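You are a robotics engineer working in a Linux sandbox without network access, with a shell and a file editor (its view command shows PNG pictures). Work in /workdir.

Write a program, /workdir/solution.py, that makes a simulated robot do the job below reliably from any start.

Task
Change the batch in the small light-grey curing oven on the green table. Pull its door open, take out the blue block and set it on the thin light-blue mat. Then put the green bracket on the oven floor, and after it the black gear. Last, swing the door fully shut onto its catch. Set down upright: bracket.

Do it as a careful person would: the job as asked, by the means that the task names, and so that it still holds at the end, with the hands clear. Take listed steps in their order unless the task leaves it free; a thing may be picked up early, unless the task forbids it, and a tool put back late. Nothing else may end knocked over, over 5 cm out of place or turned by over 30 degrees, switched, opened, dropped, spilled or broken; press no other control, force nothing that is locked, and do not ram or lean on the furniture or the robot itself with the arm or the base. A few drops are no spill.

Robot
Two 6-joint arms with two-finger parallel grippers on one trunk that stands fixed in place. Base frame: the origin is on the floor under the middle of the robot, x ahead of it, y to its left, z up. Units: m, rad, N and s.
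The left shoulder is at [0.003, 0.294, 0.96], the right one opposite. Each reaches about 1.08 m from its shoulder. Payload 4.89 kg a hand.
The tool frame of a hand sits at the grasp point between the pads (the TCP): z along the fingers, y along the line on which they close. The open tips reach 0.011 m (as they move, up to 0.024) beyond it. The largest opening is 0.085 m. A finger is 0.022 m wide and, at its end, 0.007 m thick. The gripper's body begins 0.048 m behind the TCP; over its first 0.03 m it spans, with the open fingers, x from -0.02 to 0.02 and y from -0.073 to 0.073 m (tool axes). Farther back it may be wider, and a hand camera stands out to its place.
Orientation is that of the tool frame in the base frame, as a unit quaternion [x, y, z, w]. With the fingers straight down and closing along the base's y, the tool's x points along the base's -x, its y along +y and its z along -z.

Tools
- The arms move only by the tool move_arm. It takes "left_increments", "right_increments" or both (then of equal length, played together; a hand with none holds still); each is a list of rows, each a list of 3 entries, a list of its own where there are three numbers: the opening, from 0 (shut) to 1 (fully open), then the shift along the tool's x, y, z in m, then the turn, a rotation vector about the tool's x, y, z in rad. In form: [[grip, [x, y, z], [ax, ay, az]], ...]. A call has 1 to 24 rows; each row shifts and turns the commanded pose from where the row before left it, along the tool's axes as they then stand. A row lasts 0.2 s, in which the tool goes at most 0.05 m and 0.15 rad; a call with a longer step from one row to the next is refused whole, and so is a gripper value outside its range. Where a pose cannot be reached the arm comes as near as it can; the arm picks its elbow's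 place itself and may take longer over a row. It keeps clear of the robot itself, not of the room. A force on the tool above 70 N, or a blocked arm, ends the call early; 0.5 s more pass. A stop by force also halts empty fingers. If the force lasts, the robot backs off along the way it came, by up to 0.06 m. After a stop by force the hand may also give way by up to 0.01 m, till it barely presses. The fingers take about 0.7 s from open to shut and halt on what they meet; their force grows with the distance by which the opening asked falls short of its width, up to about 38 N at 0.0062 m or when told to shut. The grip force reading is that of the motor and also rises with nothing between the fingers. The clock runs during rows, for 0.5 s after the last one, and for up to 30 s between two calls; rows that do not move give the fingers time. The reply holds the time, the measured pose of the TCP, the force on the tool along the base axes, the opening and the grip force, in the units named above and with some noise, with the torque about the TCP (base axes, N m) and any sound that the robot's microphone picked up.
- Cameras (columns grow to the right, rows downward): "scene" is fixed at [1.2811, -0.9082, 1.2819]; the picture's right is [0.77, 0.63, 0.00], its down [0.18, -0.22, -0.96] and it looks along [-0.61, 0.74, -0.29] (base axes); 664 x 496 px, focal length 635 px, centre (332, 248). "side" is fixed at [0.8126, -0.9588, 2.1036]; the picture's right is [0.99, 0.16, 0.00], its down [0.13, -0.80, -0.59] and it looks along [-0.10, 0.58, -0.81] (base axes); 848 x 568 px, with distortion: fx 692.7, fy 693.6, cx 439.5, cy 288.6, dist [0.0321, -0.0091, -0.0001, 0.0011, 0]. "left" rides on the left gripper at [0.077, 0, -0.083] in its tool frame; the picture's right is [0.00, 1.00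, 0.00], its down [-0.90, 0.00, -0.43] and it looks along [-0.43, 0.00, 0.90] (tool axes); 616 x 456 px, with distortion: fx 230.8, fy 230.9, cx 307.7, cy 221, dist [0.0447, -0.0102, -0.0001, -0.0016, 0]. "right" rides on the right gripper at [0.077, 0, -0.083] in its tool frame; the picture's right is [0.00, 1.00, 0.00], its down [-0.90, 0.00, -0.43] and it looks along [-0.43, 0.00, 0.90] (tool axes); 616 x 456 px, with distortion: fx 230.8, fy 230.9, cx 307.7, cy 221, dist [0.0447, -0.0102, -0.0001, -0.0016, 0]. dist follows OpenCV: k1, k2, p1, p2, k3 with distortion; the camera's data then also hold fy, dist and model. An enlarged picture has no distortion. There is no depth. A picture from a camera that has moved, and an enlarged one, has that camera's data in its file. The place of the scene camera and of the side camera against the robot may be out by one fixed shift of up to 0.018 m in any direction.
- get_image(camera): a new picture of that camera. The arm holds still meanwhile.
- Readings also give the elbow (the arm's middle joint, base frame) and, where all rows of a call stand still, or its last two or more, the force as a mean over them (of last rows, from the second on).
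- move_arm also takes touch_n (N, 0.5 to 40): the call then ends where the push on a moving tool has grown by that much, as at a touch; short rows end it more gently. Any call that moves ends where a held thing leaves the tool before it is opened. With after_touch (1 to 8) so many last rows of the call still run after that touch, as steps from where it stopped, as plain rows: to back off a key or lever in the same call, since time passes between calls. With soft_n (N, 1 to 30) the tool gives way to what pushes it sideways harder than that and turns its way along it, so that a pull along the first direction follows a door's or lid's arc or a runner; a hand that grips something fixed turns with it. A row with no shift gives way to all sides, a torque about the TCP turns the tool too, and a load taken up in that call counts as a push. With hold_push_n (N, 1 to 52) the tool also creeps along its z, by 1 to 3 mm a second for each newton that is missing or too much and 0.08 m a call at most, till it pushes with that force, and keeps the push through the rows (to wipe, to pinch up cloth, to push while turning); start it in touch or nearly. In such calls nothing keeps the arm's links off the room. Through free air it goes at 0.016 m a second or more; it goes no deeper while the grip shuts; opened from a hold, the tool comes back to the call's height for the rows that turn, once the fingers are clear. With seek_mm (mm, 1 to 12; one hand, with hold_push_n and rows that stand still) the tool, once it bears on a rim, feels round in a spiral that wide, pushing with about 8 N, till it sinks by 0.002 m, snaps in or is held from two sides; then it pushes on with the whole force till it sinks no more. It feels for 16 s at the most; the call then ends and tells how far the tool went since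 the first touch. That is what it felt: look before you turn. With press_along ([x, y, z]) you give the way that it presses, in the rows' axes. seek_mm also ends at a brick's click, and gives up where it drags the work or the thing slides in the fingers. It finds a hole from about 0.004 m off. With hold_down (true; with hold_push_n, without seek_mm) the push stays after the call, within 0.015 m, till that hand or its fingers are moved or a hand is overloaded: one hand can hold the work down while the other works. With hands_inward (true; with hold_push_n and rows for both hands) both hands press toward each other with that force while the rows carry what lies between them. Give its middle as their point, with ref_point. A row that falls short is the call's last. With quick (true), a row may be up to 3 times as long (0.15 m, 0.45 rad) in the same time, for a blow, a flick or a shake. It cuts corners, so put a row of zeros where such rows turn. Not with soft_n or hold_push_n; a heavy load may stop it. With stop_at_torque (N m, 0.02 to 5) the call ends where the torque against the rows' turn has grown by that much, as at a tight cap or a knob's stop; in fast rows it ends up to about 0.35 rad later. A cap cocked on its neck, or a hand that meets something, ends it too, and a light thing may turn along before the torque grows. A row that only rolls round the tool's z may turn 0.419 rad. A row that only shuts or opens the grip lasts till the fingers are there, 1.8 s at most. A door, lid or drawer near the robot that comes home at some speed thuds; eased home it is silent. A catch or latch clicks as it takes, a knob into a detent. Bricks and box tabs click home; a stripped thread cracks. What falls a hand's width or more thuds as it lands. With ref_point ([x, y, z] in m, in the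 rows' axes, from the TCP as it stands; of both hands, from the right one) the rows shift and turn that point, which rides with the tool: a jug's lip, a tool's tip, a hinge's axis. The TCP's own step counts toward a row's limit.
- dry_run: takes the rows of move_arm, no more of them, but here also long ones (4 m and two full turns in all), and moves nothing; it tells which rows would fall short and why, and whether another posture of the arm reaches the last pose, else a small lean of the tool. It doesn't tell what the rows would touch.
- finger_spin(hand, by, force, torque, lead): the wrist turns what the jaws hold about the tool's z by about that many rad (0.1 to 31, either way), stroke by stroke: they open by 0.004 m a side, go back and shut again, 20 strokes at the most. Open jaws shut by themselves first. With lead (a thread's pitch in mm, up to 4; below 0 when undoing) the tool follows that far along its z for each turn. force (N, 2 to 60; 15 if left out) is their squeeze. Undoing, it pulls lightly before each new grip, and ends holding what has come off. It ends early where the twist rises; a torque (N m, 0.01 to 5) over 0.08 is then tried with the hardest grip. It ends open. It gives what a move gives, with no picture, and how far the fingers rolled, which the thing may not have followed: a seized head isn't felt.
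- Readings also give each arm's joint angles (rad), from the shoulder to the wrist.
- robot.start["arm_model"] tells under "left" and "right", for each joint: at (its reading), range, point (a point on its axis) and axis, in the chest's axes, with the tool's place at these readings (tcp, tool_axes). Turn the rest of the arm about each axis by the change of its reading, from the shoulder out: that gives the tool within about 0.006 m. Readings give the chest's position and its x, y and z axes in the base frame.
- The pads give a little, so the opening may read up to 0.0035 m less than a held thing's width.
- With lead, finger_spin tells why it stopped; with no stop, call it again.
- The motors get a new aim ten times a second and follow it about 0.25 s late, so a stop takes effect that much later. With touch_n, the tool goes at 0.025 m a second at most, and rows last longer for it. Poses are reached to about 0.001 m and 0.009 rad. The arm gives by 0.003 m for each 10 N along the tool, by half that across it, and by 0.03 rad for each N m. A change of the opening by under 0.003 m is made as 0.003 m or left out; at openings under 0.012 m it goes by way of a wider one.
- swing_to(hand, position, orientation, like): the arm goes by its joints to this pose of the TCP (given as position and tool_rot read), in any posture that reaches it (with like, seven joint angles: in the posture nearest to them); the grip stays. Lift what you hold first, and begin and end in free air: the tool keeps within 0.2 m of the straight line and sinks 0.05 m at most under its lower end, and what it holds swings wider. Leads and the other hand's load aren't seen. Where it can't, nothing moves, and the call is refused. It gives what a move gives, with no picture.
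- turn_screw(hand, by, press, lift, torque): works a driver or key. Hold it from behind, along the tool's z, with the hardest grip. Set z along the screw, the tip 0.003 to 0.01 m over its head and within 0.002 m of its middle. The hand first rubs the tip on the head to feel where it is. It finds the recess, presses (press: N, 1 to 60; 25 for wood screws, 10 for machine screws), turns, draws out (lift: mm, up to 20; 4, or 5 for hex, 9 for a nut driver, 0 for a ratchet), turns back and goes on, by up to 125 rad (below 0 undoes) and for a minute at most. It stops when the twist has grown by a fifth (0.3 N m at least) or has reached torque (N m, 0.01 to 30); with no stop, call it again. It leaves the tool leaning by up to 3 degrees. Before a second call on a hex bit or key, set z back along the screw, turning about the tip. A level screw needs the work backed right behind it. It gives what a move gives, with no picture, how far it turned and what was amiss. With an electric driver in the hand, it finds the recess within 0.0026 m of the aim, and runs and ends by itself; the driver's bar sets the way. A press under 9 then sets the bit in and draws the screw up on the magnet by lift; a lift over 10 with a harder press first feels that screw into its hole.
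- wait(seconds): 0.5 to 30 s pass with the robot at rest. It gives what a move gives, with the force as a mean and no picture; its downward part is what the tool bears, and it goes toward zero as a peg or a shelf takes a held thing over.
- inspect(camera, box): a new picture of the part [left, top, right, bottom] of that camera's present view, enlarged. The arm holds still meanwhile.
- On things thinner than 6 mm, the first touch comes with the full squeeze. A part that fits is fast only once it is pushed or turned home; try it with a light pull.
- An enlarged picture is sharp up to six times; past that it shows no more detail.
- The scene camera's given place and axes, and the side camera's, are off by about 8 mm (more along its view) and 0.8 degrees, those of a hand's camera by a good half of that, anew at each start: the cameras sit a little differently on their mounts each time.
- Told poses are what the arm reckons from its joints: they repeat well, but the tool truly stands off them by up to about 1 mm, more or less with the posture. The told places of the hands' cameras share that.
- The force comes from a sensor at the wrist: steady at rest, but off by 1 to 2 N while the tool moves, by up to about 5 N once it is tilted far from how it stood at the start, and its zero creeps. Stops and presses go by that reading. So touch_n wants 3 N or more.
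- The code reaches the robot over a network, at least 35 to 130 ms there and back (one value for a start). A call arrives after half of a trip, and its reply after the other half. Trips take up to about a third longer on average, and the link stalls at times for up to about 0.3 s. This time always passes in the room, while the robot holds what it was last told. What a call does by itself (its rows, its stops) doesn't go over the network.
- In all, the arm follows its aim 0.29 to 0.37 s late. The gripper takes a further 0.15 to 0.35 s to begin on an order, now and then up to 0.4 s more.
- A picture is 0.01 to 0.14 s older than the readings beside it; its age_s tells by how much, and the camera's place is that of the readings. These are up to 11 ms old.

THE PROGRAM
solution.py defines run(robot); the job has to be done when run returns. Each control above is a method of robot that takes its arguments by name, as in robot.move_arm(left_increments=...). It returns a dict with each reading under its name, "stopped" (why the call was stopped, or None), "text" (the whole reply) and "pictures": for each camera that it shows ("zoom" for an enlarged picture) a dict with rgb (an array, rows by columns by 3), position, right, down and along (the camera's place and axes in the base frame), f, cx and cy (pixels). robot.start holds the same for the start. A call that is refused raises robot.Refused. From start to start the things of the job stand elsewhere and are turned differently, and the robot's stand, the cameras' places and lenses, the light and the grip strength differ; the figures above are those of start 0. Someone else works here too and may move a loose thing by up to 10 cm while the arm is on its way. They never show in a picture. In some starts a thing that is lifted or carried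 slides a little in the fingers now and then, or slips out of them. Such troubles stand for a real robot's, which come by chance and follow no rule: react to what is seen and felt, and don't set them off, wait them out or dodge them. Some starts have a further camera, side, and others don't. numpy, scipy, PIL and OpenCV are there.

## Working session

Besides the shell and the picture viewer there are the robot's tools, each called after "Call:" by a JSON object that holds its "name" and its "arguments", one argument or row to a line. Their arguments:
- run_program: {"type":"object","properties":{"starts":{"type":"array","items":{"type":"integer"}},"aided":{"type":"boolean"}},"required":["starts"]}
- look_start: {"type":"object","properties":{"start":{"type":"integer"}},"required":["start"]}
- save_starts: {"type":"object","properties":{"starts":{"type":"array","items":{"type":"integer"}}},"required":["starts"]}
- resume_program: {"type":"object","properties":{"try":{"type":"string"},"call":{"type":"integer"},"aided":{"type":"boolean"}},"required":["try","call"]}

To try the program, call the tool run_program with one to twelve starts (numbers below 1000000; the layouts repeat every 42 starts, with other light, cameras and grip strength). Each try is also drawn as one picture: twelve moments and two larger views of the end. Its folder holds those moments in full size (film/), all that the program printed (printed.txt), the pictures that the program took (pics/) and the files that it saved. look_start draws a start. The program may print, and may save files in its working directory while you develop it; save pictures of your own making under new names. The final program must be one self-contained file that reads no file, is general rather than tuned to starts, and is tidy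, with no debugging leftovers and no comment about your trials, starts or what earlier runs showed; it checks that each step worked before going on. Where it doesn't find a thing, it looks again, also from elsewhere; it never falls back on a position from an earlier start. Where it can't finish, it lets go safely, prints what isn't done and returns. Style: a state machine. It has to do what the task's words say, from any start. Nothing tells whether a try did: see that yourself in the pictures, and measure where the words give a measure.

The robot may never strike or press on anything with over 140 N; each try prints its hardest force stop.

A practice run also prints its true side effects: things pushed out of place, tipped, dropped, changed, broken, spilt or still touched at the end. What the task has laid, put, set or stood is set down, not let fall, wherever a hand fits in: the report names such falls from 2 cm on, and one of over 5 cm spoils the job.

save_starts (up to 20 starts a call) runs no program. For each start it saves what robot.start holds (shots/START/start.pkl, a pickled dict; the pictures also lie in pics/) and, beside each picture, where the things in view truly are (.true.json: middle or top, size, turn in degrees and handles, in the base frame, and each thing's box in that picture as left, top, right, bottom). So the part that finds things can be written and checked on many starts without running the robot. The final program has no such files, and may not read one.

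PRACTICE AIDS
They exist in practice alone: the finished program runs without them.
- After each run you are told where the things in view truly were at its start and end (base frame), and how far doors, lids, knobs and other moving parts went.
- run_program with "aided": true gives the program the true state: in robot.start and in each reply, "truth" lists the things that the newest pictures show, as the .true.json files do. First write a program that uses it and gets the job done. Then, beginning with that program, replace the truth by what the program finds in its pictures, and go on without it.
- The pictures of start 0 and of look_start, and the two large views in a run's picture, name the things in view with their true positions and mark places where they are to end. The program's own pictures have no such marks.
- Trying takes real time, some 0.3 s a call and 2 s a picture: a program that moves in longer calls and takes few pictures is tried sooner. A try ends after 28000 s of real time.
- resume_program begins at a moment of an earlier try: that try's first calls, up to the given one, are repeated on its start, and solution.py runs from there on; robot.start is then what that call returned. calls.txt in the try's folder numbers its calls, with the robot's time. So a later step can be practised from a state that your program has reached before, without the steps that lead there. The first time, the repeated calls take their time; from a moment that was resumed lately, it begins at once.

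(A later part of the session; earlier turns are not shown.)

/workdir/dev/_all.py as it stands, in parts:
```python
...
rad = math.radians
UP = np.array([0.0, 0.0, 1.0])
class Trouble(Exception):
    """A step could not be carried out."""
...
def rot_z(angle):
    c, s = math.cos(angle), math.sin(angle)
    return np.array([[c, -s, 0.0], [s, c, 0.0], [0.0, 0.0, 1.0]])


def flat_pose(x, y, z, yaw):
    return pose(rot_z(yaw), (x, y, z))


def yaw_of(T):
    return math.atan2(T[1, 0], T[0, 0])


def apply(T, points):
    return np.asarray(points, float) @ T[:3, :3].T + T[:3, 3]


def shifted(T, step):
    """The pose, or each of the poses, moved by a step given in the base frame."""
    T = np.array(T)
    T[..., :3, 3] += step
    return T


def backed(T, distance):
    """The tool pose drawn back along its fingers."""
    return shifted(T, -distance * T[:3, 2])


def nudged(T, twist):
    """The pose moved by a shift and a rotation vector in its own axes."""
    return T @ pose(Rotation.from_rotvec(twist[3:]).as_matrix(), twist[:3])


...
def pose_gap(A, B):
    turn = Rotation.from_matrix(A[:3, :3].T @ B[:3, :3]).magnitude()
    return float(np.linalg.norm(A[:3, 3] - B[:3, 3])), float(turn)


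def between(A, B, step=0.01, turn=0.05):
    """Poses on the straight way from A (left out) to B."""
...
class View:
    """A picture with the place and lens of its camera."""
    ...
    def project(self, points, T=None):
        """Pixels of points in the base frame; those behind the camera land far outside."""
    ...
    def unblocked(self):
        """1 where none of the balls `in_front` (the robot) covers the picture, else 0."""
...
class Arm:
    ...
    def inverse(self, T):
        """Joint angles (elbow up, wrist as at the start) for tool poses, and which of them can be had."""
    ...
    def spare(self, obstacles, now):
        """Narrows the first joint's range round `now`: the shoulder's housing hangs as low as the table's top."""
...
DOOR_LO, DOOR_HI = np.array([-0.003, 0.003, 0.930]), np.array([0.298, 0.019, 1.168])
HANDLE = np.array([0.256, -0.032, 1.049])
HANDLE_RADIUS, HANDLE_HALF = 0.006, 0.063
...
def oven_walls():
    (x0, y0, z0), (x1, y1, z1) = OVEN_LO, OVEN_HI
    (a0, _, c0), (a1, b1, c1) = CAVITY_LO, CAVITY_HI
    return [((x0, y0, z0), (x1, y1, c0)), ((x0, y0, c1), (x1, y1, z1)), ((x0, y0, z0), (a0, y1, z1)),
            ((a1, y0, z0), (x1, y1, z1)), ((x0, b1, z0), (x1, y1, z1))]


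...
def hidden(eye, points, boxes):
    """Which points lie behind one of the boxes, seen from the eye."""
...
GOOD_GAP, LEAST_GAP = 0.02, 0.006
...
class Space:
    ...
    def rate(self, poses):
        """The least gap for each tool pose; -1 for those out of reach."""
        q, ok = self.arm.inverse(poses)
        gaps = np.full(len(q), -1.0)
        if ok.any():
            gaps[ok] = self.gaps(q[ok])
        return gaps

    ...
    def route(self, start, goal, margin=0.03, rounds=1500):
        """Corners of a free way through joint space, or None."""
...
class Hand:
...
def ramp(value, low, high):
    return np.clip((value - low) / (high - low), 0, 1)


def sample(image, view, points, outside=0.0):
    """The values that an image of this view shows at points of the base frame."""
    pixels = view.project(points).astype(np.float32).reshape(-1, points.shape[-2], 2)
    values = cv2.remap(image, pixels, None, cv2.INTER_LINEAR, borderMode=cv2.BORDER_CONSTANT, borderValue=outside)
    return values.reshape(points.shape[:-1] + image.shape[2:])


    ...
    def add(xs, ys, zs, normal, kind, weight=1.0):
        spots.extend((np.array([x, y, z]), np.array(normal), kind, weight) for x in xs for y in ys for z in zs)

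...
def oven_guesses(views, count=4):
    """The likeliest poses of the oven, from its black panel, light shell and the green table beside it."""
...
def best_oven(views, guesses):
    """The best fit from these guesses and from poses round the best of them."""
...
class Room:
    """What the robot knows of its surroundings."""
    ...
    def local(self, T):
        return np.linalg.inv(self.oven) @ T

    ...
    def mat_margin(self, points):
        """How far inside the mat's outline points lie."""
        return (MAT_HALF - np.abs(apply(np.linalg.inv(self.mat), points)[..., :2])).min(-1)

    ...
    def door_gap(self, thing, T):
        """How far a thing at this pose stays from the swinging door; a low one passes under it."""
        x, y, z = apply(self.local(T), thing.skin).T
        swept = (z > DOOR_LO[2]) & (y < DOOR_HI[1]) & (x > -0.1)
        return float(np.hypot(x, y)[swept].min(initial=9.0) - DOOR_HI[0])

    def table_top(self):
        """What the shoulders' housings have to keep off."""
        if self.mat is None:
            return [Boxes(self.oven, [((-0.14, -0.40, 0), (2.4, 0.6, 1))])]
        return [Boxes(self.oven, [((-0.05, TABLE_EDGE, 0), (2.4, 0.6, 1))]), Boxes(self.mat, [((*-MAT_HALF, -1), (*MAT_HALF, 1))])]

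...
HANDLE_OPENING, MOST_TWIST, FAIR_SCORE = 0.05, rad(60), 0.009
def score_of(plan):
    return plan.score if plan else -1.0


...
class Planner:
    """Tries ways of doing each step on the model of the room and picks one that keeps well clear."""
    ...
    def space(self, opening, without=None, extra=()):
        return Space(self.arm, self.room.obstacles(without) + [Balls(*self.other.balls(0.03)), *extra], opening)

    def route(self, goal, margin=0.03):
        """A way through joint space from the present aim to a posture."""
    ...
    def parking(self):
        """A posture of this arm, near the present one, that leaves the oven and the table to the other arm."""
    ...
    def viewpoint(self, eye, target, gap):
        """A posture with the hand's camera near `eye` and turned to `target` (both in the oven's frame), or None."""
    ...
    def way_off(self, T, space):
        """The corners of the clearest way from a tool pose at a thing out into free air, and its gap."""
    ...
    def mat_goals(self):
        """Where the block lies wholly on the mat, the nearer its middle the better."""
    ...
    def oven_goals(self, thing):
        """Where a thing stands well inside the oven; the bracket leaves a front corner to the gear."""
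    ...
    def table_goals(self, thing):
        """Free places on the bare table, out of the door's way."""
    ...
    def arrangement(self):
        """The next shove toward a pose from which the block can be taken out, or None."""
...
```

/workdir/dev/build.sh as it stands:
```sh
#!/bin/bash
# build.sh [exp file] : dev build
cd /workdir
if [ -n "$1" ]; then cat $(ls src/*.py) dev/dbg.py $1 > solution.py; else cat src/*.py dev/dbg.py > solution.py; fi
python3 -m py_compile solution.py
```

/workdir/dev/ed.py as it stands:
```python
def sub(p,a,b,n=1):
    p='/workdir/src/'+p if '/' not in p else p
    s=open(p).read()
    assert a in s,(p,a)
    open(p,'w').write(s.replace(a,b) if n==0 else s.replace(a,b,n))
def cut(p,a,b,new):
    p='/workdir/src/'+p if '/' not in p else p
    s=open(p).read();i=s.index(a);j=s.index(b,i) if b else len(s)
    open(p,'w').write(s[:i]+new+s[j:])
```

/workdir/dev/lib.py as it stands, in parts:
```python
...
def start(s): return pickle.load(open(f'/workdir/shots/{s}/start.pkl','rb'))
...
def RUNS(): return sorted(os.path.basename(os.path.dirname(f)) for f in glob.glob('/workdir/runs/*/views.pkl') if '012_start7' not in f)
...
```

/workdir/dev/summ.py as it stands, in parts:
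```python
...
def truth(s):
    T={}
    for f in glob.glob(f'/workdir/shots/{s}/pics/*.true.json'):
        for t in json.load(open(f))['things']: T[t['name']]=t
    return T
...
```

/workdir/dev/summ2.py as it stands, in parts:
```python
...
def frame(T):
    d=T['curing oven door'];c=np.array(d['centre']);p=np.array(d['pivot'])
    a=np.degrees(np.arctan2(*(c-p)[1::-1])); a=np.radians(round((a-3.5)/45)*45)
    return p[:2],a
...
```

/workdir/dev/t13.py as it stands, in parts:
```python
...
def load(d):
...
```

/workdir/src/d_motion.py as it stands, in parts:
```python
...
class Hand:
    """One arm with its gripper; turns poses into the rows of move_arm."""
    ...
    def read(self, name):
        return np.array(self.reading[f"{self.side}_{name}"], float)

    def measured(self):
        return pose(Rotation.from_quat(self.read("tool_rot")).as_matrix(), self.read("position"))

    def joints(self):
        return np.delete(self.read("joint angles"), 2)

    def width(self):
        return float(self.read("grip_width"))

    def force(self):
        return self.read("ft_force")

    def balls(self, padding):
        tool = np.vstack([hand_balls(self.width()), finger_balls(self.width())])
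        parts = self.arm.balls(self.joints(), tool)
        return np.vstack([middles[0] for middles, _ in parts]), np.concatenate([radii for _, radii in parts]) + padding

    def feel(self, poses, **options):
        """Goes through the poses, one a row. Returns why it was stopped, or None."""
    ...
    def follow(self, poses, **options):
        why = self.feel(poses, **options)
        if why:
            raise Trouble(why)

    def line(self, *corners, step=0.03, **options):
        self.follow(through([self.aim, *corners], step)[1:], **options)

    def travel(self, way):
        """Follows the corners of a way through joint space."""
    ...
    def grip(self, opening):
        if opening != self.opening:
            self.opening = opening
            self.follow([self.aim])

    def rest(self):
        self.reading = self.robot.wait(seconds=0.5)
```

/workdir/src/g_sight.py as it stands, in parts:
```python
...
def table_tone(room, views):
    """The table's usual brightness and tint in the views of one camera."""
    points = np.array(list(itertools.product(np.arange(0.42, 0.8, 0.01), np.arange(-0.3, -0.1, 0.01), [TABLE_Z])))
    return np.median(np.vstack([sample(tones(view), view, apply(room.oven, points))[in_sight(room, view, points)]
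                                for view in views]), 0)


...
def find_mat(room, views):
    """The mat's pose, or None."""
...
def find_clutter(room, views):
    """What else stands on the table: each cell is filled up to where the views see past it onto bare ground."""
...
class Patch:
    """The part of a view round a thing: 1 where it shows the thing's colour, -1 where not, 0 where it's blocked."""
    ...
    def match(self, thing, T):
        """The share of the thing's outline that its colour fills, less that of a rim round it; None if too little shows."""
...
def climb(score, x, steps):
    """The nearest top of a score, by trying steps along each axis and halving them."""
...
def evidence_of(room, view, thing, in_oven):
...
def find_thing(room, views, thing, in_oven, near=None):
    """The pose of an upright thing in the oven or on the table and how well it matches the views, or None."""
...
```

View /workdir/start0/pics/000_side.png

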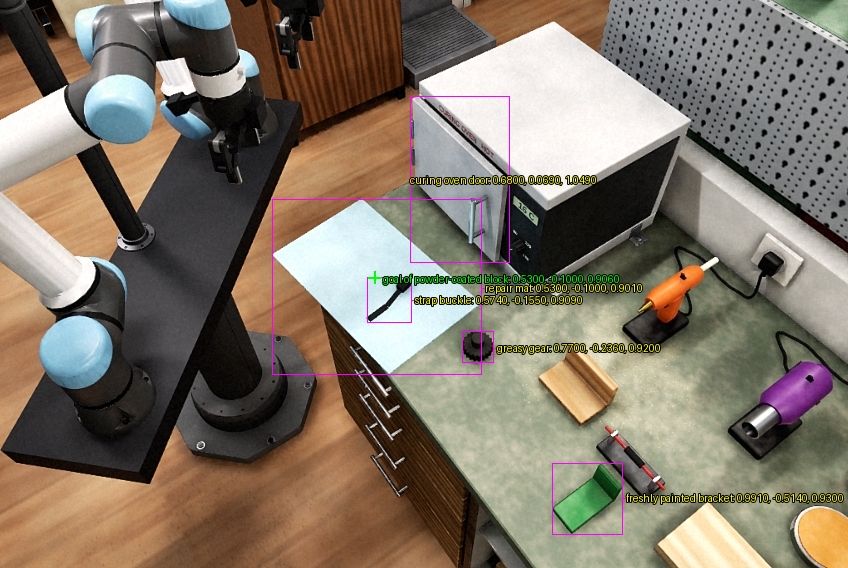

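```bash
cd /workdir; sed -n 30,62p dev/exp4.py; cat dev/exp5.py dev/t13.py dev/fake.py dev/t16.py; tail -25 runs/014_start42/moves.txt | cut -c1-220
```

```text
    room.oven = oven
    cells = Clutter.cells()
    room.clutter = Clutter(oven, np.where(cells[..., 1] > 0.05, 0.25, 0.07) * (cells[..., 0] > 0.36))
    sw = P.swing(0.0, np.radians([100, 92]))
    note("swing", round(sw.score, 3))
    h.travel(P.route(h.arm.inverse(backed(sw.holds[0], 0.07))[0][0]))
    h.grip(HANDLE_OPENING); h.line(sw.holds[0], step=0.02); h.grip(0)
    for part in (sw.holds[1:4], sw.holds[4:7], sw.holds[7:11], sw.holds[11:]):
        h.follow(part)
    room.door = sw.angles[-1]
    h.grip(HANDLE_OPENING); h.line(backed(h.aim, 0.07)); h.grip(0.0)
    def zoom(v, tag):
        px = v.project(apply(oven, list(itertools.product((0.02, 0.3), (0.02, 0.35), (0.94, 0.97)))))
        box = np.clip([px.min(0) - 8, px.max(0) + 8], 0, v.size).astype(int).ravel().tolist()
        try:
            view_of(robot.inspect(camera=v.camera, box=box), "zoom", v.camera, tag)
        except robot.Refused as e:
            note(e)
    for v in fixed:
        zoom(v, "open fixed")
    for eye in ((0.16, -0.22, 1.14), (0.22, -0.08, 1.10)):
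        for v in look(eye, (0.16, 0.17, 0.94), 0.02, "inside"):
            zoom(v, "inside zoom")
    sw = P.swing(room.door, [0.0])
    h.travel(P.route(h.arm.inverse(backed(sw.holds[0], 0.07))[0][0]))
    h.grip(HANDLE_OPENING); h.line(sw.holds[0], step=0.02); h.grip(0)
    for part in (sw.holds[1:-10], sw.holds[-10:-5], sw.holds[-5:-3], sw.holds[-3:-1], sw.holds[-1:]):
        h.follow(part)
    h.feel(between(h.aim, shifted(h.aim, 0.005 * oven[:3, 1]), 0.001), touch_n=15)
    h.grip(HANDLE_OPENING); h.line(backed(h.aim, 0.07))
    room.door = 0
    r = robot.get_image(camera="scene")
    note("click", h.heard_click, truth_of(r, "curing oven door")["now"])
def run(robot):
    robot.start["arm_model"] = {"left": {"point": [[0.06, 0.42, 0]]}, "right": {"point": [[0.06, -0.42, 0]]}}
    h = Hand(robot, "right")
    print(h.joints().round(3))
    q = h.joints(); q[0] += 0.1
    h.travel([h.joints(), q])
    for k in range(8):
        q = q.copy(); q[0] -= 0.025
        why = h.feel([h.arm.forward(q)]); h.rest()
        r = robot.get_image(camera="scene")
        print(q[0].round(3), h.joints()[0].round(3), why, truth_of(r, "repair mat")["centre"], [l for l in h.reading["text"].split("\n") if "lean" in l])
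        if why: break
    robot.inspect(camera="scene", box=[100, 240, 340, 420])
    robot.get_image(camera="side")
from lib import *
import time
def load(d):
    V=run_views(d);T=all_truth(V);Sv=[v for v in V if v.tag=='survey'];O=run_oven(d)
    f=f'/workdir/runs/{d}/fit.pkl'
    if not os.path.exists(f) or 'refit' in os.environ: pickle.dump(best_oven(Sv,[O]),open(f,'wb'))
    oven,mounts,n=pickle.load(open(f,'rb'))
    for v in V:
        if v.camera in mounts: v.T=nudged(v.told,mounts[v.camera])
    room=Room(oven);room.tone=table_tone(room,Sv)
    return V,T,Sv,room
def err(F,t,sym):
    if F is None: return 'None'
    P=tpose(t);e=(F[0][:2,3]-P[:2,3])*1000;a=(math.degrees(yaw_of(F[0])-yaw_of(P))+sym/2)%sym-sym/2
    return f'{e[0]:5.1f} {e[1]:5.1f} {a:4.0f} q{F[1]:.2f}'
if __name__=='__main__':
  ims=[]
  for d in (sys.argv[1:] or RUNS()):
    V,T,Sv,room=load(d);t=time.time();o=d[9:]
    o+=' mat '+err((find_mat(room,Sv),0),T[TN['mat']],180)[:-6]
    for th,sym in((room.bracket,360),(room.gear,1e-3)):
        o+=f' | {th.name[:2]} '+err(find_thing(room,Sv,th,False),T[TN[th.name]],sym)
    H=find_clutter(room,Sv)
    ims.append(cv2.resize(cv2.applyColorMap(np.clip(H.T[::-1]*1700,0,255).astype(np.uint8),cv2.COLORMAP_TURBO),(440,320),interpolation=0))
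    room.door=rad(99)
    for tag in('inside','inside zoom'):
        o+=' | bl '+err(find_thing(room,[v for v in V if v.tag==tag],room.block,True),T[TN['block']],180)
    print(o,round(time.time()-t,1))
  mont(ims,'m1.png',4,440,RUNS())
from lib import *
class Refused(Exception): pass
def setup(s,clutter=True):
    st=start(s);O=oven_true(s)
    class R: pass
    r=R();r.start=st
    hands=[Hand(r,k) for k in('left','right')]
    room=Room(O)
    h,o=sorted(hands,key=lambda h:np.linalg.norm(h.arm.base-apply(O,(0.16,-0.65,0.96))))
    return room,h,o
def put(h,q):
    h.reading=dict(h.reading);h.reading[h.side+'_joint angles']=np.insert(q,2,0);h.aim=h.arm.forward(q)
from t15 import *
for d in sys.argv[2:]:
    room,P=prepare(d);th=getattr(room,sys.argv[1]);print(d,loc(room,th.T))
    R=[]
    for g in th.grasps:
        sp=P.space(g.opening,th,[th.obstacle(None,True)]);R.append((sp.rate((th.T@g.hold)[None])[0],gname(g),why(sp,th.T@g.hold)))
    print('  ',' '.join(f'{b}={c}' for a,b,c in sorted(R,reverse=True)[:12]))
first oven error [0.1 2.1] 0.39
  [2] t=3.1 l n=5  off=0.7mm/0.004 F=[ 1.  -0.5 -0.5] w=0.0852 gf=0.0  
  [3] t=5.1 r n=6  off=0.3mm/0.004 F=[-0.6 -1.2  0.9] w=0.0852 gf=0.1  
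  [6] t=8.8 r n=8  off=1.0mm/0.006 F=[ 0.4 -0.2  0.6] w=0.0852 gf=0.1  
  [9] t=12.4 r n=8  off=0.5mm/0.010 F=[-0.7  0.5  1.5] w=0.0852 gf=0.1  
  [12] t=19.2 r n=23  off=0.4mm/0.005 F=[-1.1  0.7  2.1] w=0.0852 gf=0.1  
  [15] t=22.6 r n=6  off=1.4mm/0.005 F=[ 0.2 -0.8  0.3] w=0.0852 gf=0.1  
survey oven error [-0.2 -2.2] 0.19
326 [ 0.0003  0.0008  0.0022 -0.0023 -0.0028 -0.0018]
  [19] t=27.6 r n=8  off=0.8mm/0.003 F=[-0.4  0.2  0.6] w=0.0852 gf=0.1  
  [22] t=31.5 r n=9  off=0.2mm/0.007 F=[0.4 0.1 0.4] w=0.0852 gf=0.0  
swing 0.03
  [25] t=38.6 r n=24  off=1.8mm/0.006 F=[-0.9 -0.5  0.9] w=0.0852 gf=0.0  
  [26] t=40.1 r n=1  off=1.8mm/0.007 F=[-0.9 -0.5  1.3] w=0.0499 gf=0.1  
  [27] t=41.7 r n=4  off=1.2mm/0.005 F=[-0.7 -0.2  1.2] w=0.0504 gf=0.2  
  [28] t=43.4 r n=1  off=1.2mm/0.006 F=[-0.7  1.6  1.7] w=0.0113 gf=22.8  
  [29] t=44.7 r n=3  off=5.8mm/0.016 F=[11.9 10.   1.3] w=0.0113 gf=22.7  
  [30] t=46.0 r n=3  off=1.7mm/0.005 F=[-0.2  3.7  0.9] w=0.0113 gf=23.0  
  [31] t=47.6 r n=4  off=1.7mm/0.006 F=[-1.7  3.7  2.2] w=0.0113 gf=22.8  
  [32] t=53.1 r n=24  off=2.9mm/0.005 F=[5.4 0.3 1.2] w=0.0113 gf=22.8  
  [33] t=55.1 r n=1  off=2.9mm/0.006 F=[ 0.4 -1.8 -0.7] w=0.0499 gf=0.1  
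  [34] t=56.4 r n=3  off=1.0mm/0.006 F=[ 0.7 -1.6 -0.8] w=0.0499 gf=0.1  
  [35] t=58.3 r n=1  off=1.1mm/0.004 F=[ 0.5 -1.6 -0.9] w=0.0000 gf=18.5  
  [37] t=63.7 r n=21  off=1.6mm/0.006 F=[-0.8 -0.4  2.2] w=0.0000 gf=19.1  
  [41] t=66.7 r n=4  off=1.5mm/0.004 F=[-1.4 -0.3  1.6] w=0.0000 gf=18.3  
```

```bash
cd /workdir; cat >> src/g_sight.py <<'EOF'


def door_angle(room, views):
    """The angle at which the door's edges best fit those in the views."""
    (x0, x1), faces, ends = (0.03, 0.2956), (0.0046, 0.0179), (0.9306, 1.1681)
    edges = [((x0, y, z), (x1, y, z)) for y in faces for z in ends] + [((x1, y, ends[0]), (x1, y, ends[1])) for y in faces]
    edges += [(HANDLE + (x, 0, -0.055), HANDLE + (x, 0, 0.055)) for x in (-HANDLE_RADIUS, HANDLE_RADIUS)]
    marks = np.concatenate([np.linspace(a, b, 14) for a, b in edges])
    along = np.repeat([np.subtract(b, a) for a, b in edges], 14, 0)
    angles = np.radians(np.arange(0, 108, 0.5))
    turns = np.array([rot_z(angle) for angle in angles])
    points, score = marks @ turns, np.zeros(len(angles))
    for view in views:
        grey = cv2.GaussianBlur(view.grey(), (0, 0), 1.3)
        slopes = sample(np.dstack(np.gradient(grey)), view, apply(room.oven, points))
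        tangent = view.project(apply(room.oven, points + 1e-3 * along @ turns)) - view.project(apply(room.oven, points))
        tangent /= np.linalg.norm(tangent, axis=-1, keepdims=True) + 1e-12
        across = np.abs(slopes[..., 0] * tangent[..., 0] - slopes[..., 1] * tangent[..., 1])
        lengthwise = np.abs(slopes[..., 0] * tangent[..., 1] + slopes[..., 1] * tangent[..., 0])
        shown = sample(view.unblocked(), view, apply(room.oven, points)) > 0.5
        eye = room.local(view.T)[:3, 3]
        shown &= ~hidden(eye, points, np.array(oven_walls()))
        shown &= ~np.array([hidden(turn @ eye, marks, [(DOOR_LO + 0.004, DOOR_HI - 0.004)]) for turn in turns])
        score += ((ramp(across - 2 * lengthwise, 0.5, 5) - 0.25) * shown).sum(1)
    return angles[np.argmax(score)], score
EOF
cat > dev/t20.py <<'EOF'
from t13 import *
for d in RUNS():
    V,T,Sv,room=load(d);o=d[9:]
    def f(vs):
        if not vs: return ' -'
        a,s=door_angle(room,vs);far=np.abs(np.arange(len(s))*.5-math.degrees(a))>6
        return f' {math.degrees(a):.1f}({s.max():.0f}/{s[far].max():.0f})'
    for v in Sv[:3]: o+=f([v])
    o+=' |'
    I=[v for v in V if v.tag=='inside']
    for v in I: o+=f([v])
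    o+=' fx'+f([v for v in V if v.tag=='open fixed' and v.size[0]>600])
    print(o, I[0].truth.get('curing oven door',{}).get('now'))
EOF
cd dev && python3 t20.py
```

```text
16 0.0(44/13) 0.0(35/7) 0.0(47/9) | 2.0(9/6) 60.0(1/0) fx 99.0(7/-4) 99.3
19 0.0(49/25) 1.0(28/-5) 0.0(55/9) | 99.0(7/4) 98.5(4/2) fx 106.0(0/0) 99.3
26 0.0(46/27) 0.0(17/1) 0.5(37/5) | 1.5(6/4) 103.5(2/1) fx 97.5(8/-2) 98.7
42 0.0(44/24) 1.0(31/-1) 0.0(54/11) | 100.5(5/4) 84.5(3/2) fx 104.0(27/7) 99.3
43 0.0(42/27) 1.0(15/0) 0.5(34/0) | 101.0(6/6) 82.5(3/3) fx 107.5(74/31) 99.5
44 0.0(46/20) 0.0(33/4) 0.5(51/9) | 97.0(5/3) 93.0(3/2) fx 98.5(65/-7) 99.6
49 0.0(40/13) 0.5(33/1) | 23.5(4/4) 0.0(4/1) fx 101.0(11/-1) 99.5
50 0.0(46/20) 0.0(17/11) 1.0(32/1) | 1.0(4/4) 102.0(4/2) fx 101.0(21/12) 99.0
55 0.0(46/23) 0.5(18/-1) 0.5(36/5) | 2.0(5/2) 92.5(2/2) fx 98.0(18/8) 99.6
63 1.0(35/6) 0.5(13/0) 1.5(49/6) | 101.5(4/4) 100.0(1/1) fx 106.0(7/-1) 98.9
64 0.0(44/18) 0.0(33/3) 0.0(50/9) | 1.5(9/4) 99.0(4/2) fx 100.0(45/4) 98.5
73 0.0(45/24) 0.5(29/-3) 0.0(57/9) | 100.0(6/6) 100.5(4/4) fx 99.0(17/9) 99.1
74 1.0(42/13) 0.5(35/1) 0.0(52/7) | 0.5(8/4) 26.0(0/0) fx 102.5(27/1) 98.8
76 0.0(37/16) 0.0(31/4) 0.0(51/11) | 1.5(8/6) 62.5(1/1) fx 100.5(31/15) 98.9
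80 1.0(42/14) 1.0(15/-0) 0.0(52/8) | 1.5(9/4) 103.5(2/1) fx 101.0(39/10) 99.7
```

```bash
cd /workdir; python3 - <<'EOF'
import sys; sys.path.insert(0,'dev')
from ed import *
sub('g_sight.py','return angles[np.argmax(score)], score','return float(angles[np.argmax(score)])')
sub('d_motion.py','''        self.reading = self.robot.wait(seconds=0.5)
''','''        self.reading = self.robot.wait(seconds=0.5)
        far, turn = pose_gap(self.aim, self.measured())
        if far > 0.004 or turn > 0.025:
            debug_note("resync", round(far, 4), round(turn, 3))  # DBG
            self.aim = self.measured()
''')
sub('d_motion.py','''    def rest(self):''','''    def lower(self, depth, force):
        """Sinks by up to `depth` until the hand meets something. Returns whether it did."""
        why = self.feel(between(self.aim, shifted(self.aim, -depth * UP), 0.0015), touch_n=force)
        if why and "touch" not in why:
            raise Trouble(why)
        return bool(why)

    def rest(self):''')
EOF
cat > src/i_job.py <<'EOF'


# ---------------------------------------------------------------------------
# The job as a state machine: each state does one step, checks it and returns the next state
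# ---------------------------------------------------------------------------

# Places of the hand's camera and what it is turned to, in the oven's frame.
SURVEY_VIEWS = [((0.12, -0.30, 1.30), (0.27, -0.02, 1.02)), ((0.20, -0.20, 1.36), (0.18, -0.17, 0.9)),
                ((0.45, -0.38, 1.28), (0.42, -0.05, 0.95)), ((0.72, -0.22, 1.28), (0.45, -0.05, 0.95)),
                ((0.52, -0.06, 1.26), (0.54, 0.0, 0.9))]
INSIDE_VIEWS = [((0.16, -0.22, 1.14), (0.16, 0.17, 0.94)), ((0.22, -0.08, 1.10), (0.16, 0.17, 0.94))]
DOOR_VIEWS = [((0.24, -0.30, 1.33), (0.08, -0.10, 1.05)), ((0.36, -0.20, 1.30), (0.10, -0.10, 1.05))]
WIDE_OPEN, OPEN_ENOUGH = np.radians([103, 98, 93]), rad(88)
SURE_MATCH, GUARD_N = 0.55, 10.0
MOST_TROUBLES, MOST_ROUNDS, MOST_SHOVES = 14, 40, 10


class Job:
    """What has been done so far, and the states."""

    def __init__(self, robot):
        self.robot = robot
        self.hands = [Hand(robot, side) for side in ("left", "right")]
        self.hand = self.other = self.room = self.planner = None
        self.mounts = {}
        self.thing = self.move = self.stroke = None
        self.holding = self.at_handle = self.door_unsure = self.reviewed = False
        self.unsure, self.dropped = set(), set()
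        self.troubles = self.rounds = self.shoves = 0
        self.stagings = collections.Counter()

    # --- Looking ---

    def view(self, picture, camera):
        view = View(picture, camera)
        view.T = nudged(view.told, self.mounts.get(camera, np.zeros(6)))
        view.in_front = [hand.balls(0.003) for hand in self.hands]
        view.door = self.room.door if self.room else 0.0
        return view

    def picture(self, tag=""):
        self.hand.rest()
        reply = self.robot.get_image(camera=self.hand.side)
        view = self.view(reply["pictures"][self.hand.side], self.hand.side)
        debug_view(view, reply, tag, self)  # DBG
        return view

    def look(self, places, gap=0.025, tag=""):
        """Views from those of the places that the arm can get to."""
        views = []
        for eye, target in places:
            posture = self.planner.viewpoint(np.array(eye), np.array(target), gap)
            if posture is not None:
                self.hand.travel(self.planner.route(posture, max(gap, 0.03)))
                views.append(self.picture(tag))
        return views

    def look_at(self, T):
        """Close views of the place of a thing."""
        if self.room.in_oven(T):
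            return self.look(INSIDE_VIEWS, 0.02, "inside")
        target = self.room.local(T)[:3, 3]
        return self.look([(target + offset, target) for offset in ((0.0, -0.05, 0.27), (0.09, -0.13, 0.24))], tag="close")

    def recognise(self, thing, views, in_oven, near=None):
        """Notes where the thing is if the views show it plainly."""
        found = find_thing(self.room, views, thing, in_oven, near) if views else None
        debug_found(self, thing, found)  # DBG
        if found is None or found[1] < SURE_MATCH:
            return False
        thing.T = found[0]
        self.unsure.discard(thing)
        return True

    def seek(self, thing):
        """Looks for the thing where it was last, then over the whole table and in the oven."""
        room = self.room
        if thing.T is not None and self.recognise(thing, self.look_at(thing.T), room.in_oven(thing.T), thing.T):
            return
        for in_oven in (True, False) if room.door > OPEN_ENOUGH else (False,):
            views = self.look(INSIDE_VIEWS, 0.02, "inside") if in_oven else self.look(SURVEY_VIEWS[1:], 0.04, "search")
            if self.recognise(thing, views, in_oven):
                return
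        raise Trouble(f"the {thing.name} isn't to be seen")

    def still_there(self, thing):
        """Whether the hand's camera shows the thing where it is expected."""
        view = self.picture("check")
        offset = seen_offset(self.room, view, thing, thing.T)
        debug_note("still there", thing.name, offset)  # DBG
        return True

    # --- Small steps ---

    def go_to(self, T, opening):
        """Takes the hand through free air to a pose, where it opens as asked."""
        self.hand.grip(min(self.hand.opening, opening))
        self.hand.travel(self.planner.route(self.hand.arm.inverse(T)[0][0]))
        self.hand.grip(opening)

    def take_handle(self, swing):
        hand = self.hand
        self.go_to(backed(swing.holds[0], 0.07), HANDLE_OPENING)
        self.at_handle = self.door_unsure = True
        hand.line(swing.holds[0], touch_n=GUARD_N)
        hand.grip(0.0)
        self.check_width(2 * HANDLE_RADIUS, "handle")

    def leave_handle(self):
        self.hand.grip(HANDLE_OPENING)
        self.hand.line(backed(self.hand.aim, 0.07))
        self.at_handle = False

    def check_width(self, width, name):
        if not -0.0045 < self.hand.width() - width < 0.003:
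            raise Trouble(f"the fingers don't hold the {name}")

    def is_placed(self, thing):
        room = self.room
        if thing.T is None or thing in self.dropped:
            return False
        outline = apply(thing.T, thing.skin)
        if thing is room.block:
            return not room.in_oven(thing.T) and room.mat_margin(outline).min() > 0.01
        return room.in_oven(thing.T) and apply(np.linalg.inv(room.oven), outline)[:, 1].min() > DOOR_HI[1] + 0.012

    # --- States ---

    def find_oven(self):
        views = [self.view(picture, camera) for camera, picture in self.robot.start["pictures"].items()]
        oven, _, count = best_oven(views, oven_guesses(views))
        debug_oven(self.robot, oven, f"first {count:.0f}")  # DBG
        self.room = Room(oven)
        stand = apply(oven, (0.16, -0.65, 0.96))
        self.hand, self.other = sorted(self.hands, key=lambda hand: np.linalg.norm(hand.arm.base - stand))
        self.planner = Planner(self.room, self.hand, self.other)
        return self.park

    def park(self):
        for hand in self.hands:
            hand.arm.spare(self.room.table_top(), hand.joints()[0])
        planner = Planner(self.room, self.other, self.hand)
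        self.other.travel(planner.route(planner.parking(), 0.05))
        return self.survey

    def survey(self):
        room, seen = self.room, {}
        for _ in range(2):
            missing = [place for place in SURVEY_VIEWS if not seen.get(place)]
            seen.update({place: self.look([place], 0.045, "survey") for place in missing})
            views = sum(seen.values(), [])
            if missing and views:
                room.oven, self.mounts, count = best_oven(views, [room.oven])
                debug_oven(self.robot, room.oven, f"survey {len(views)} {count:.0f}")  # DBG
                room.tone = table_tone(room, views)
                room.mat = find_mat(room, views)
                self.hand.arm.spare(room.table_top(), self.hand.joints()[0])
        if room.mat is None:
            raise Trouble("the mat isn't to be seen")
        for thing in (room.bracket, room.gear):
            self.recognise(thing, views, False)
            self.seek(thing)
        room.clutter = find_clutter(room, views)
        self.unsure.add(room.block)
        return self.choose

    def choose(self):
        room = self.room
        self.rounds += 1
        if self.rounds > MOST_ROUNDS:
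            return self.give_up
        if self.door_unsure:
            return self.check_door
        waiting = [thing for thing in room.things if not self.is_placed(thing)]
        if not waiting:
            return self.withdraw if room.door == 0 else self.shut_door if self.reviewed else self.review
        self.reviewed = False
        if room.door < OPEN_ENOUGH:
            waiting = [thing for thing in (room.bracket, room.gear) if room.door_gap(thing, thing.T) < 0.012]
            if not waiting:
                return self.open_door
        self.thing = waiting[0]
        return self.locate if self.thing in self.unsure else self.plan

    def open_door(self):
        swing = self.planner.swing(self.room.door, WIDE_OPEN)
        self.take_handle(swing)
        for part in np.array_split(np.arange(1, len(swing.holds)), [6, 11, 22]):
            if len(part):
                self.hand.follow(swing.holds[part])
                self.check_width(2 * HANDLE_RADIUS, "handle")
                self.room.door = swing.angles[part[-1]]
        self.leave_handle()
        return self.check_door

    def check_door(self):
        self.hand.grip(0.0)
        views = self.look(DOOR_VIEWS, 0.04, "door")
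        if not views:
            raise Trouble("the door isn't to be seen")
        angle = door_angle(self.room, views)
        debug_door(self, angle)  # DBG
        if abs(angle - self.room.door) > rad(3):
            self.room.door = angle if angle > rad(1.6) else 0.0
        self.door_unsure = False
        return self.choose

    def locate(self):
        self.hand.grip(0.0)
        self.seek(self.thing)
        return self.choose

    def plan(self):
        room, planner, thing = self.room, self.planner, self.thing
        if room.door < OPEN_ENOUGH:
            self.move = planner.move(thing, thing.T, *planner.table_goals(thing))
        elif thing is room.block:
            self.move = planner.move(thing, thing.T, *planner.mat_goals())
            if score_of(self.move) < FAIR_SCORE and room.in_oven(thing.T) and self.shoves < MOST_SHOVES:
                self.stroke = planner.arrangement()
                if self.stroke:
                    return self.shove
        else:
            self.move = planner.move(thing, thing.T, *planner.oven_goals(thing))
            if score_of(self.move) < FAIR_SCORE - 0.002 and self.stagings[thing] < 2:
                self.stagings[thing] += 1
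                self.move = planner.move(thing, thing.T, *planner.table_goals(thing)) or self.move
        if self.move is None:
            self.unsure.add(thing)
            raise Trouble(f"there is no way to move the {thing.name}")
        debug_plan(self)  # DBG
        return self.approach

    def shove(self):
        hand, stroke = self.hand, self.stroke
        debug_note("shove", "drag" if stroke.presses else "twist", round(stroke.score, 3), debug_place(self.room, stroke.end))  # DBG
        self.shoves += 1
        self.go_to(stroke.way_in[0], 0.0)
        self.unsure.add(self.thing)
        if not self.still_there(self.thing):
            return self.choose
        hand.line(*stroke.way_in[1:], touch_n=GUARD_N)
        if stroke.presses:
            if not hand.lower(0.016, 4.0):
                raise Trouble("the fingertips didn't meet the block")
            sunk = hand.aim[2, 3] - stroke.stroke[0][2, 3]
            hand.follow(shifted(stroke.stroke[1:], sunk * UP), hold_push_n=6.0, press_along=(-hand.aim[2, :3]).tolist())
        else:
            hand.line(*stroke.stroke, step=0.005, touch_n=2 * GUARD_N)
        self.thing.T = stroke.end
        hand.line(*stroke.way_out)
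        return self.choose

    def approach(self):
        move = self.move
        self.go_to(move.way_in[0], move.grasp.opening)
        self.unsure.add(self.thing)
        if not self.still_there(self.thing):
            return self.choose
        self.hand.line(*move.way_in[1:], touch_n=GUARD_N)
        if not self.still_there(self.thing):
            self.hand.line(*move.way_in[-2::-1])
            return self.choose
        return self.grasp

    def grasp(self):
        self.hand.grip(0.0)
        self.check_width(self.move.grasp.width, self.thing.name)
        self.holding = True
        return self.carry

    def carry(self):
        hand, move = self.hand, self.move
        poses = np.array(move.carry) @ move.grasp.hold
        hand.line(poses[1], step=0.004)
        self.picture("lifted")  # DBG
        for before, T in zip(move.carry[1:], move.carry[2:-1]):
            tight = self.room.in_oven(before) or self.room.in_oven(T)
            hand.line(T @ move.grasp.hold, step=0.02, **({"touch_n": 1.5 * GUARD_N} if tight else {}))
            self.check_width(move.grasp.width, self.thing.name)
            self.picture("carried")  # DBG
        return self.set_down

    def set_down(self):
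        hand, move, thing = self.hand, self.move, self.thing
        if not hand.lower(hand.aim[2, 3] - move.way_out[0][2, 3] + 0.008, 4.0):
            raise Trouble(f"the {thing.name} met nothing to stand on")
        debug_note("set down dz", round(hand.aim[2, 3] - move.way_out[0][2, 3], 4))  # DBG
        hand.grip(move.grasp.opening)
        self.holding, thing.T = False, move.carry[-1]
        self.dropped.discard(thing)
        hand.line(*move.way_out[1:], touch_n=GUARD_N)
        return self.locate

    def review(self):
        """Makes sure, before the door is shut, that all three things are where they belong."""
        room = self.room
        self.hand.grip(0.0)
        views = self.look(INSIDE_VIEWS, 0.02, "inside")
        for thing in (room.bracket, room.gear):
            if not self.recognise(thing, views, True, thing.T):
                self.seek(thing)
        self.seek(room.block)
        self.reviewed = True
        return self.choose

    def shut_door(self):
        hand, room = self.hand, self.room
        swing = self.planner.swing(room.door, [0.0])
        self.take_handle(swing)
        hand.heard_click = False
        for part in np.array_split(np.arange(1, len(swing.holds)), [-22, -11, -6]):
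            if len(part):
                hand.follow(swing.holds[part])
                self.check_width(2 * HANDLE_RADIUS, "handle")
                room.door = swing.angles[part[-1]]
        hand.feel(between(hand.aim, shifted(hand.aim, 0.012 * room.oven[:3, 1]), 0.001), touch_n=12.0 if hand.heard_click else 40.0)
        debug_note("click", hand.heard_click)  # DBG
        self.leave_handle()
        return self.check_door

    def recover(self):
        """Sets down what the hand holds, lets go and draws the hand back into free air."""
        hand, room, thing = self.hand, self.room, self.thing
        if self.at_handle:
            self.leave_handle()
            return self.choose
        opening = hand.opening
        if self.holding:
            opening = self.move.grasp.opening
            if hand.width() > self.move.grasp.width - 0.0045:
                hand.lower(0.2, 4.0)
            else:
                self.dropped.add(thing)
            thing.T = flat_pose(*(hand.aim @ np.linalg.inv(self.move.grasp.hold))[:2, 3], thing.T[2, 3], yaw_of(hand.aim @ np.linalg.inv(self.move.grasp.hold)))
            self.holding = False
        hand.grip(max(opening, hand.width() + 0.012) if hand.width() > 0.002 else opening)
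        if self.planner.space(hand.opening).rate(hand.aim[None])[0] < GOOD_GAP:
            way, _ = self.planner.way_off(hand.aim, self.planner.space(hand.opening, thing))
            hand.line(*way[1:], touch_n=2 * GUARD_N)
        return self.choose if room.mat is not None and room.gear.T is not None else self.survey

    def withdraw(self):
        self.hand.travel(self.planner.route(self.planner.viewpoint(*map(np.array, SURVEY_VIEWS[1]), 0.04)))
        print("Done: the block is on the mat, the bracket and the gear are in the oven and its door is shut.")

    def give_up(self):
        print("Not done.")

    def after(self, trouble):
        """The state that follows a step that failed."""
        print(f"Trouble: {trouble}")
        self.troubles += 1
        return self.recover if self.troubles <= MOST_TROUBLES else self.give_up


def run(robot):
    job = Job(robot)
    state = job.find_oven
    while state:
        debug_state(job, state)  # DBG
        try:
            state = state()
        except (Trouble, robot.Refused) as trouble:
            state = job.after(trouble)
EOF
cat >> src/g_sight.py <<'EOF'


def seen_offset(room, view, thing, T):
    """How far across the line of sight the view shows the thing from this pose, and how well it matches there."""
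    patch = Patch(view, evidence_of(room, view, thing, room.in_oven(T)), T[:3, 3])
    _, shift = climb(lambda p: patch.score(thing, shifted(T, view.T[:3, :2] @ p)), (0.0, 0.0), (0.004, 0.004))
    return (shift * 1000).round(1), patch.match(thing, T), patch.match(thing, shifted(T, view.T[:3, :2] @ shift))
EOF
cat > dev/dbg.py <<'EOF'


import time as _time, pickle as _pickle
_OUT = open("moves.txt", "w") if __name__ != "_all" else None
_TN = {'block': 'powder-coated block', 'bracket': 'freshly painted bracket', 'gear': 'greasy gear', 'mat': 'repair mat'}
_TRUTH = {}


def debug_note(*a):
    if _OUT:
        print(*a, file=_OUT, flush=True)


def debug_state(job, state):
    debug_note(f"== {state.__name__} {job.thing.name if job.thing else ''} [{job.robot._n}] cpu={_time.process_time():.0f}")


def debug_move(hand, n, options):
    r = hand.reading
    g = pose_gap(hand.aim, hand.measured())
    snd = [l[:130] for l in r["text"].split("\n") if not l.startswith(("left_", "right_", "chest", "clock", "left joints", "right joints", "stopped", "stops so"))]
    debug_note(f"  [{hand.robot._n}] t={r['clock']:.1f} {hand.side[0]} n={n} {list(options) or ''} off={g[0]*1000:.1f}mm/{g[1]:.3f} F={hand.force().round(1)} w={hand.width():.4f} gf={hand.read('grasp_force')} {(r['stopped'] or '')[:160]} {snd or ''}")


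def truth_of(reply, name):
    for t in reply.get("truth", []):
        if t["name"] == name:
            return t


def true_oven(start):
    d = truth_of(start, "curing oven door")
    c, p = np.array(d["centre"]), np.array(d["pivot"])
    a = math.degrees(math.atan2(c[1] - p[1], c[0] - p[0])) + d["now"]
    return flat_pose(p[0], p[1], 0, rad(round((a - 3.5) / 45) * 45))


def debug_view(view, reply, tag, job):
    d = dict(view.__dict__)
    d["rgb"] = cv2.imencode(".png", view.rgb)[1].tobytes()
    room = job.room
    d["ctx"] = dict(n=job.robot._n, oven=room.oven, mat=room.mat, tone=room.tone, things={t.name: t.T for t in room.things}, aim=job.hand.aim,
                    tcp=job.hand.measured(), width=job.hand.width(), thing=job.thing and job.thing.name, hold=job.move and job.move.grasp.hold, mounts=job.mounts,
                    heights=room.clutter.heights.astype(np.float16), joints=[h.joints() for h in job.hands])
    for t in reply.get("truth", []):
        _TRUTH[t["name"]] = t
    with open("views.pkl", "ab") as f:
        _pickle.dump((tag, d, reply.get("truth", [])), f)
    if tag in ("lifted", "carried", "check") and truth_of(reply, _TN[job.thing.name]):
        t = truth_of(reply, _TN[job.thing.name])
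        T = job.thing.T if tag == "check" else job.hand.measured() @ np.linalg.inv(job.move.grasp.hold)
        debug_note("  truth", tag, debug_error(job.thing, T, t), {k: v for k, v in t.items() if k in ("tilt", "lean", "up", "upright")})


def debug_error(thing, T, t):
    sym = {"block": 180, "bracket": 360, "gear": 1e-3}[thing.name]
    e = (np.array([*t["centre"][:2], t["foot_top_z"][0]]) - T[:3, 3]) @ T[:3, :3] * 1000
    return f"err {e.round(1)} {(t['yaw'] - math.degrees(yaw_of(T)) + sym / 2) % sym - sym / 2:.0f}deg h={t['foot_top_z'][1] - t['foot_top_z'][0]:.3f}"


def debug_place(room, T):
    L = room.local(T)
    return f"({L[0, 3]:.3f},{L[1, 3]:.3f},{L[2, 3]:.3f},{math.degrees(yaw_of(L)):.0f})"


def debug_found(job, thing, found):
    t = _TRUTH.get(_TN[thing.name])
    debug_note("found", thing.name, found and f"{debug_place(job.room, found[0])} q={found[1]:.2f} " + (debug_error(thing, found[0], t) if t else ""))


def debug_door(job, angle):
    debug_note(f"door seen {math.degrees(angle):.1f} believed {math.degrees(job.room.door):.1f} true", _TRUTH.get("curing oven door", {}).get("now"))


def debug_plan(job):
    m, room = job.move, job.room
    g = m.carry[-1] @ m.grasp.hold
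    z = room.local(g)[:3, 2]
    debug_note(f"plan {job.thing.name} {m.score * 1000:.0f}mm p{math.degrees(math.asin(-z[2])):.0f}{'u' if g[2, 0] < 0 else ''} h{math.degrees(math.atan2(z[1], z[0])):.0f} w{m.grasp.width} z{max(T[2, 3] for T in m.carry):.3f} {debug_place(room, m.carry[0])} -> {debug_place(room, m.carry[-1])}")


def debug_oven(robot, oven, what):
    if "truth" in robot.start:
        D = np.linalg.inv(true_oven(robot.start)) @ oven
        debug_note(what, "oven error", ((apply(D, (0.2, 0.02, 0))[:2] - (0.2, 0.02)) * 1000).round(1), round(math.degrees(yaw_of(D)), 2))
    else:
        debug_note(what)
EOF
sed -i 's/MOST_TROUBLES, MOST_ROUNDS, MOST_SHOVES = 14, 40, 10/MOST_TROUBLES, MOST_ROUNDS, MOST_SHOVES = 4, 40, 10/' src/i_job.py
sed -i 's/        print(f"Trouble: {trouble}")/        print(f"Trouble: {str(trouble)[:100]}")\n        debug_note("TROUBLE", trouble)  # DBG/' src/i_job.py
dev/build.sh; python3 -c "
import json;t=json.load(open('/workdir/shots/0/pics/000_side.true.json'));print(json.dumps(t)[:1800])" 2>/dev/null || ls shots/0/pics
```

```text
{"time_s": 0.0, "things": [{"name": "curing oven door", "centre": [0.68, 0.069, 1.049], "handles": [[0.725, -0.036, 1.049]], "moves": "turns", "axis": [0.0, 0.0, -1.0], "pivot": [0.567, 0.168, 0.93], "now": 0.0, "shut_open": [0.0, 105.0], "box": [410, 96, 509, 262]}, {"name": "repair mat", "centre": [0.53, -0.1, 0.901], "size": [0.25, 0.4, 0.003], "yaw": -128.0, "tilt": 0, "foot_top_z": [0.9, 0.903], "box": [272, 199, 481, 374]}, {"name": "freshly painted bracket", "centre": [0.991, -0.514, 0.93], "size": [0.1, 0.05, 0.06], "yaw": -135.0, "tilt": 0, "foot_top_z": [0.9, 0.96], "box": [552, 463, 622, 534]}, {"name": "greasy gear", "centre": [0.77, -0.236, 0.92], "size": [0.059, 0.059, 0.04], "yaw": -39.0,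 "tilt": 0, "foot_top_z": [0.9, 0.94], "box": [462, 331, 493, 362]}, {"name": "strap buckle", "centre": [0.574, -0.155, 0.909], "size": [0.126, 0.023, 0.013], "yaw": -120.0, "tilt": 0, "foot_top_z": [0.903, 0.916], "box": [367, 277, 411, 322]}]}
```

Call:
{"name": "run_program", "arguments": {
  "starts": [0,5],
  "aided": true
}}

```text
start 0: the program ran to its end; ended at 216 s after 105 calls; force stops 0; side effects: coated plate is still touched; picture: runs/015_start0/film.png
truly, at the start (base frame, m): curing oven door middle [0.68, 0.069, 1.049], turned to 0.0 degrees (shut 0.0, open 105.0); repair mat middle [0.53, -0.1, 0.901], turned -128.0 degrees; freshly painted bracket middle [0.991, -0.514, 0.93], turned -135.0 degrees; greasy gear middle [0.77, -0.236, 0.92], turned -39.0 degrees; strap buckle middle [0.574, -0.155, 0.909], turned -120.0 degrees
truly, at the end (base frame, m): curing oven door middle [0.447, 0.078, 1.049], turned to 101.7 degrees (shut 0.0, open 105.0); powder-coated block middle [0.711, 0.194, 0.952], turned 117.0 degrees; repair mat middle [0.53, -0.1, 0.901], turned -128.0 degrees; freshly painted bracket middle [0.991, -0.514, 0.93], turned -135.0 degrees; floor of the curing oven top [0.792, 0.17, 0.94], turned -45.0 degrees; greasy gear middle [0.77, -0.236, 0.92], turned -39.0 degrees; curing oven dial middle [0.82, -0.071, 1.03], turned to -0.0 degrees (shut 0.0, open 270.0); strap buckle middle [0.574, -0.155, 0.909], turned -120.0 degrees; assembly table left top drawer middle [0.7, -0.12, 0.786], slid to 0.0 (shut 0.0, open 0.383); assembly table left second drawer middle [0.7, -0.12, 0.686], slid to 0.0 (shut 0.0, open 0.383)
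truly, parts that move: curing oven door turns from 0 (shut) to 105 (open) degrees: 0 at the start, 0 to 101.7 on the way, 101.7 at the end; curing oven dial turns from 0 (shut) to 270 (open) degrees: -0 at the start, -0 to -0 on the way, -0 at the end; glue gun switch turns from 0 (shut) to 50 (open) degrees: -0 at the start, -0 to -0 on the way, -0 at the end; glue gun trigger slides from 0 (shut) to 3 (open) mm: -0 at the start, -0 to -0 on the way, -0 at the end; glue stick slides from 0 (shut) to 45 (open) mm: 0 at the start, 0 to 0 on the way, 0 at the end; assembly table left top drawer slides from 0 (shut) to 383 (open) mm: 0 at the start, 0 to 0 on the way, 0 at the end; heat gun switch turns from 0 (shut) to 50 (open) degrees: -0 at the start, -0 to -0 on the way, -0 at the end; assembly table left second drawer slides from 0 (shut) to 383 (open) mm: 0 at the start, 0 to 0 on the way, 0 at the end
Trouble: stopped in row 9 (right hand): the force on the tool changed by as much as was asked; the commanded 
Trouble: stopped in row 9 (right hand): the force on the tool changed by as much as was asked; the commanded 
Trouble: stopped in row 9 (right hand): the force on the tool changed by as much as was asked; the commanded 
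Trouble: stopped in row 9 (right hand): the force on the tool changed by as much as was asked; the commanded 
Trouble: stopped in row 9 (right hand): the force on the tool changed by as much as was asked; the commanded 
Not done.

start 5: the program ran to its end; ended at 250 s after 105 calls; force stops 0; side effects: coated plate is still touched; picture: runs/015_start5/film.png
truly, at the start (base frame, m): curing oven door middle [0.786, 0.104, 1.049], turned to 0.0 degrees (shut 0.0, open 105.0); powder-coated block middle [0.899, 0.089, 0.952], turned -178.0 degrees; repair mat middle [0.721, -0.099, 0.901], turned 135.0 degrees; freshly painted bracket middle [0.827, -0.269, 0.93], turned 89.0 degrees; greasy gear middle [0.914, -0.194, 0.92], turned -43.0 degrees; strap buckle middle [0.662, -0.137, 0.909], turned 143.0 degrees
truly, at the end (base frame, m): curing oven door middle [0.552, 0.115, 1.049], turned to 102.3 degrees (shut 0.0, open 105.0); powder-coated block middle [0.9, 0.089, 0.952], turned -178.0 degrees; repair mat middle [0.721, -0.099, 0.901], turned 135.0 degrees; freshly painted bracket middle [0.827, -0.269, 0.93], turned 89.0 degrees; floor of the curing oven top [0.898, 0.205, 0.94], turned -45.0 degrees; greasy gear middle [0.914, -0.194, 0.92], turned -43.0 degrees; curing oven dial middle [0.926, -0.036, 1.03], turned to -0.0 degrees (shut 0.0, open 270.0); assembly table left top drawer middle [0.806, -0.085, 0.786], slid to 0.0 (shut 0.0, open 0.383); strap buckle middle [0.662, -0.137, 0.909], turned 143.0 degrees; assembly table left second drawer middle [0.806, -0.085, 0.686], slid to 0.0 (shut 0.0, open 0.383); glue gun trigger middle [1.217, -0.098, 0.995], slid to -0.0 (shut 0.0, open 0.003); glue gun middle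 [1.216, -0.099, 0.977], turned -45.0 degrees; glue gun switch middle [1.235, -0.081, 1.063], turned to -0.0 degrees (shut 0.0, open 50.0); wooden box corner middle [1.085, -0.28, 0.935], turned -45.0 degrees; glue stick middle [1.287, -0.029, 1.035], slid to 0.0 (shut 0.0, open 0.045)
truly, parts that move: curing oven door turns from 0 (shut) to 105 (open) degrees: 0 at the start, 0 to 102.3 on the way, 102.3 at the end; curing oven dial turns from 0 (shut) to 270 (open) degrees: -0 at the start, -0 to -0 on the way, -0 at the end; glue gun switch turns from 0 (shut) to 50 (open) degrees: -0 at the start, -0 to -0 on the way, -0 at the end; glue gun trigger slides from 0 (shut) to 3 (open) mm: -0 at the start, -0 to -0 on the way, -0 at the end; assembly table left top drawer slides from 0 (shut) to 383 (open) mm: 0 at the start, 0 to 0 on the way, 0 at the end; glue stick slides from 0 (shut) to 45 (open) mm: 0 at the start, 0 to 0 on the way, 0 at the end; assembly table left second drawer slides from 0 (shut) to 383 (open) mm: 0 at the start, 0 to 0 on the way, 0 at the end; assembly table left third drawer slides from 0 (shut) to 383 (open) mm: 0 at the start, 0 to 0 on the way, 0 at the end
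Trouble: stopped in row 10 (right hand): the force on the tool changed by as much as was asked; the commanded
Trouble: stopped in row 10 (right hand): the force on the tool changed by as much as was asked; the commanded
Trouble: stopped in row 10 (right hand): the force on the tool changed by as much as was asked; the commanded
Trouble: stopped in row 10 (right hand): the force on the tool changed by as much as was asked; the commanded
Trouble: stopped in row 11 (right hand): the force on the tool changed by as much as was asked; the commanded
Not done.
```

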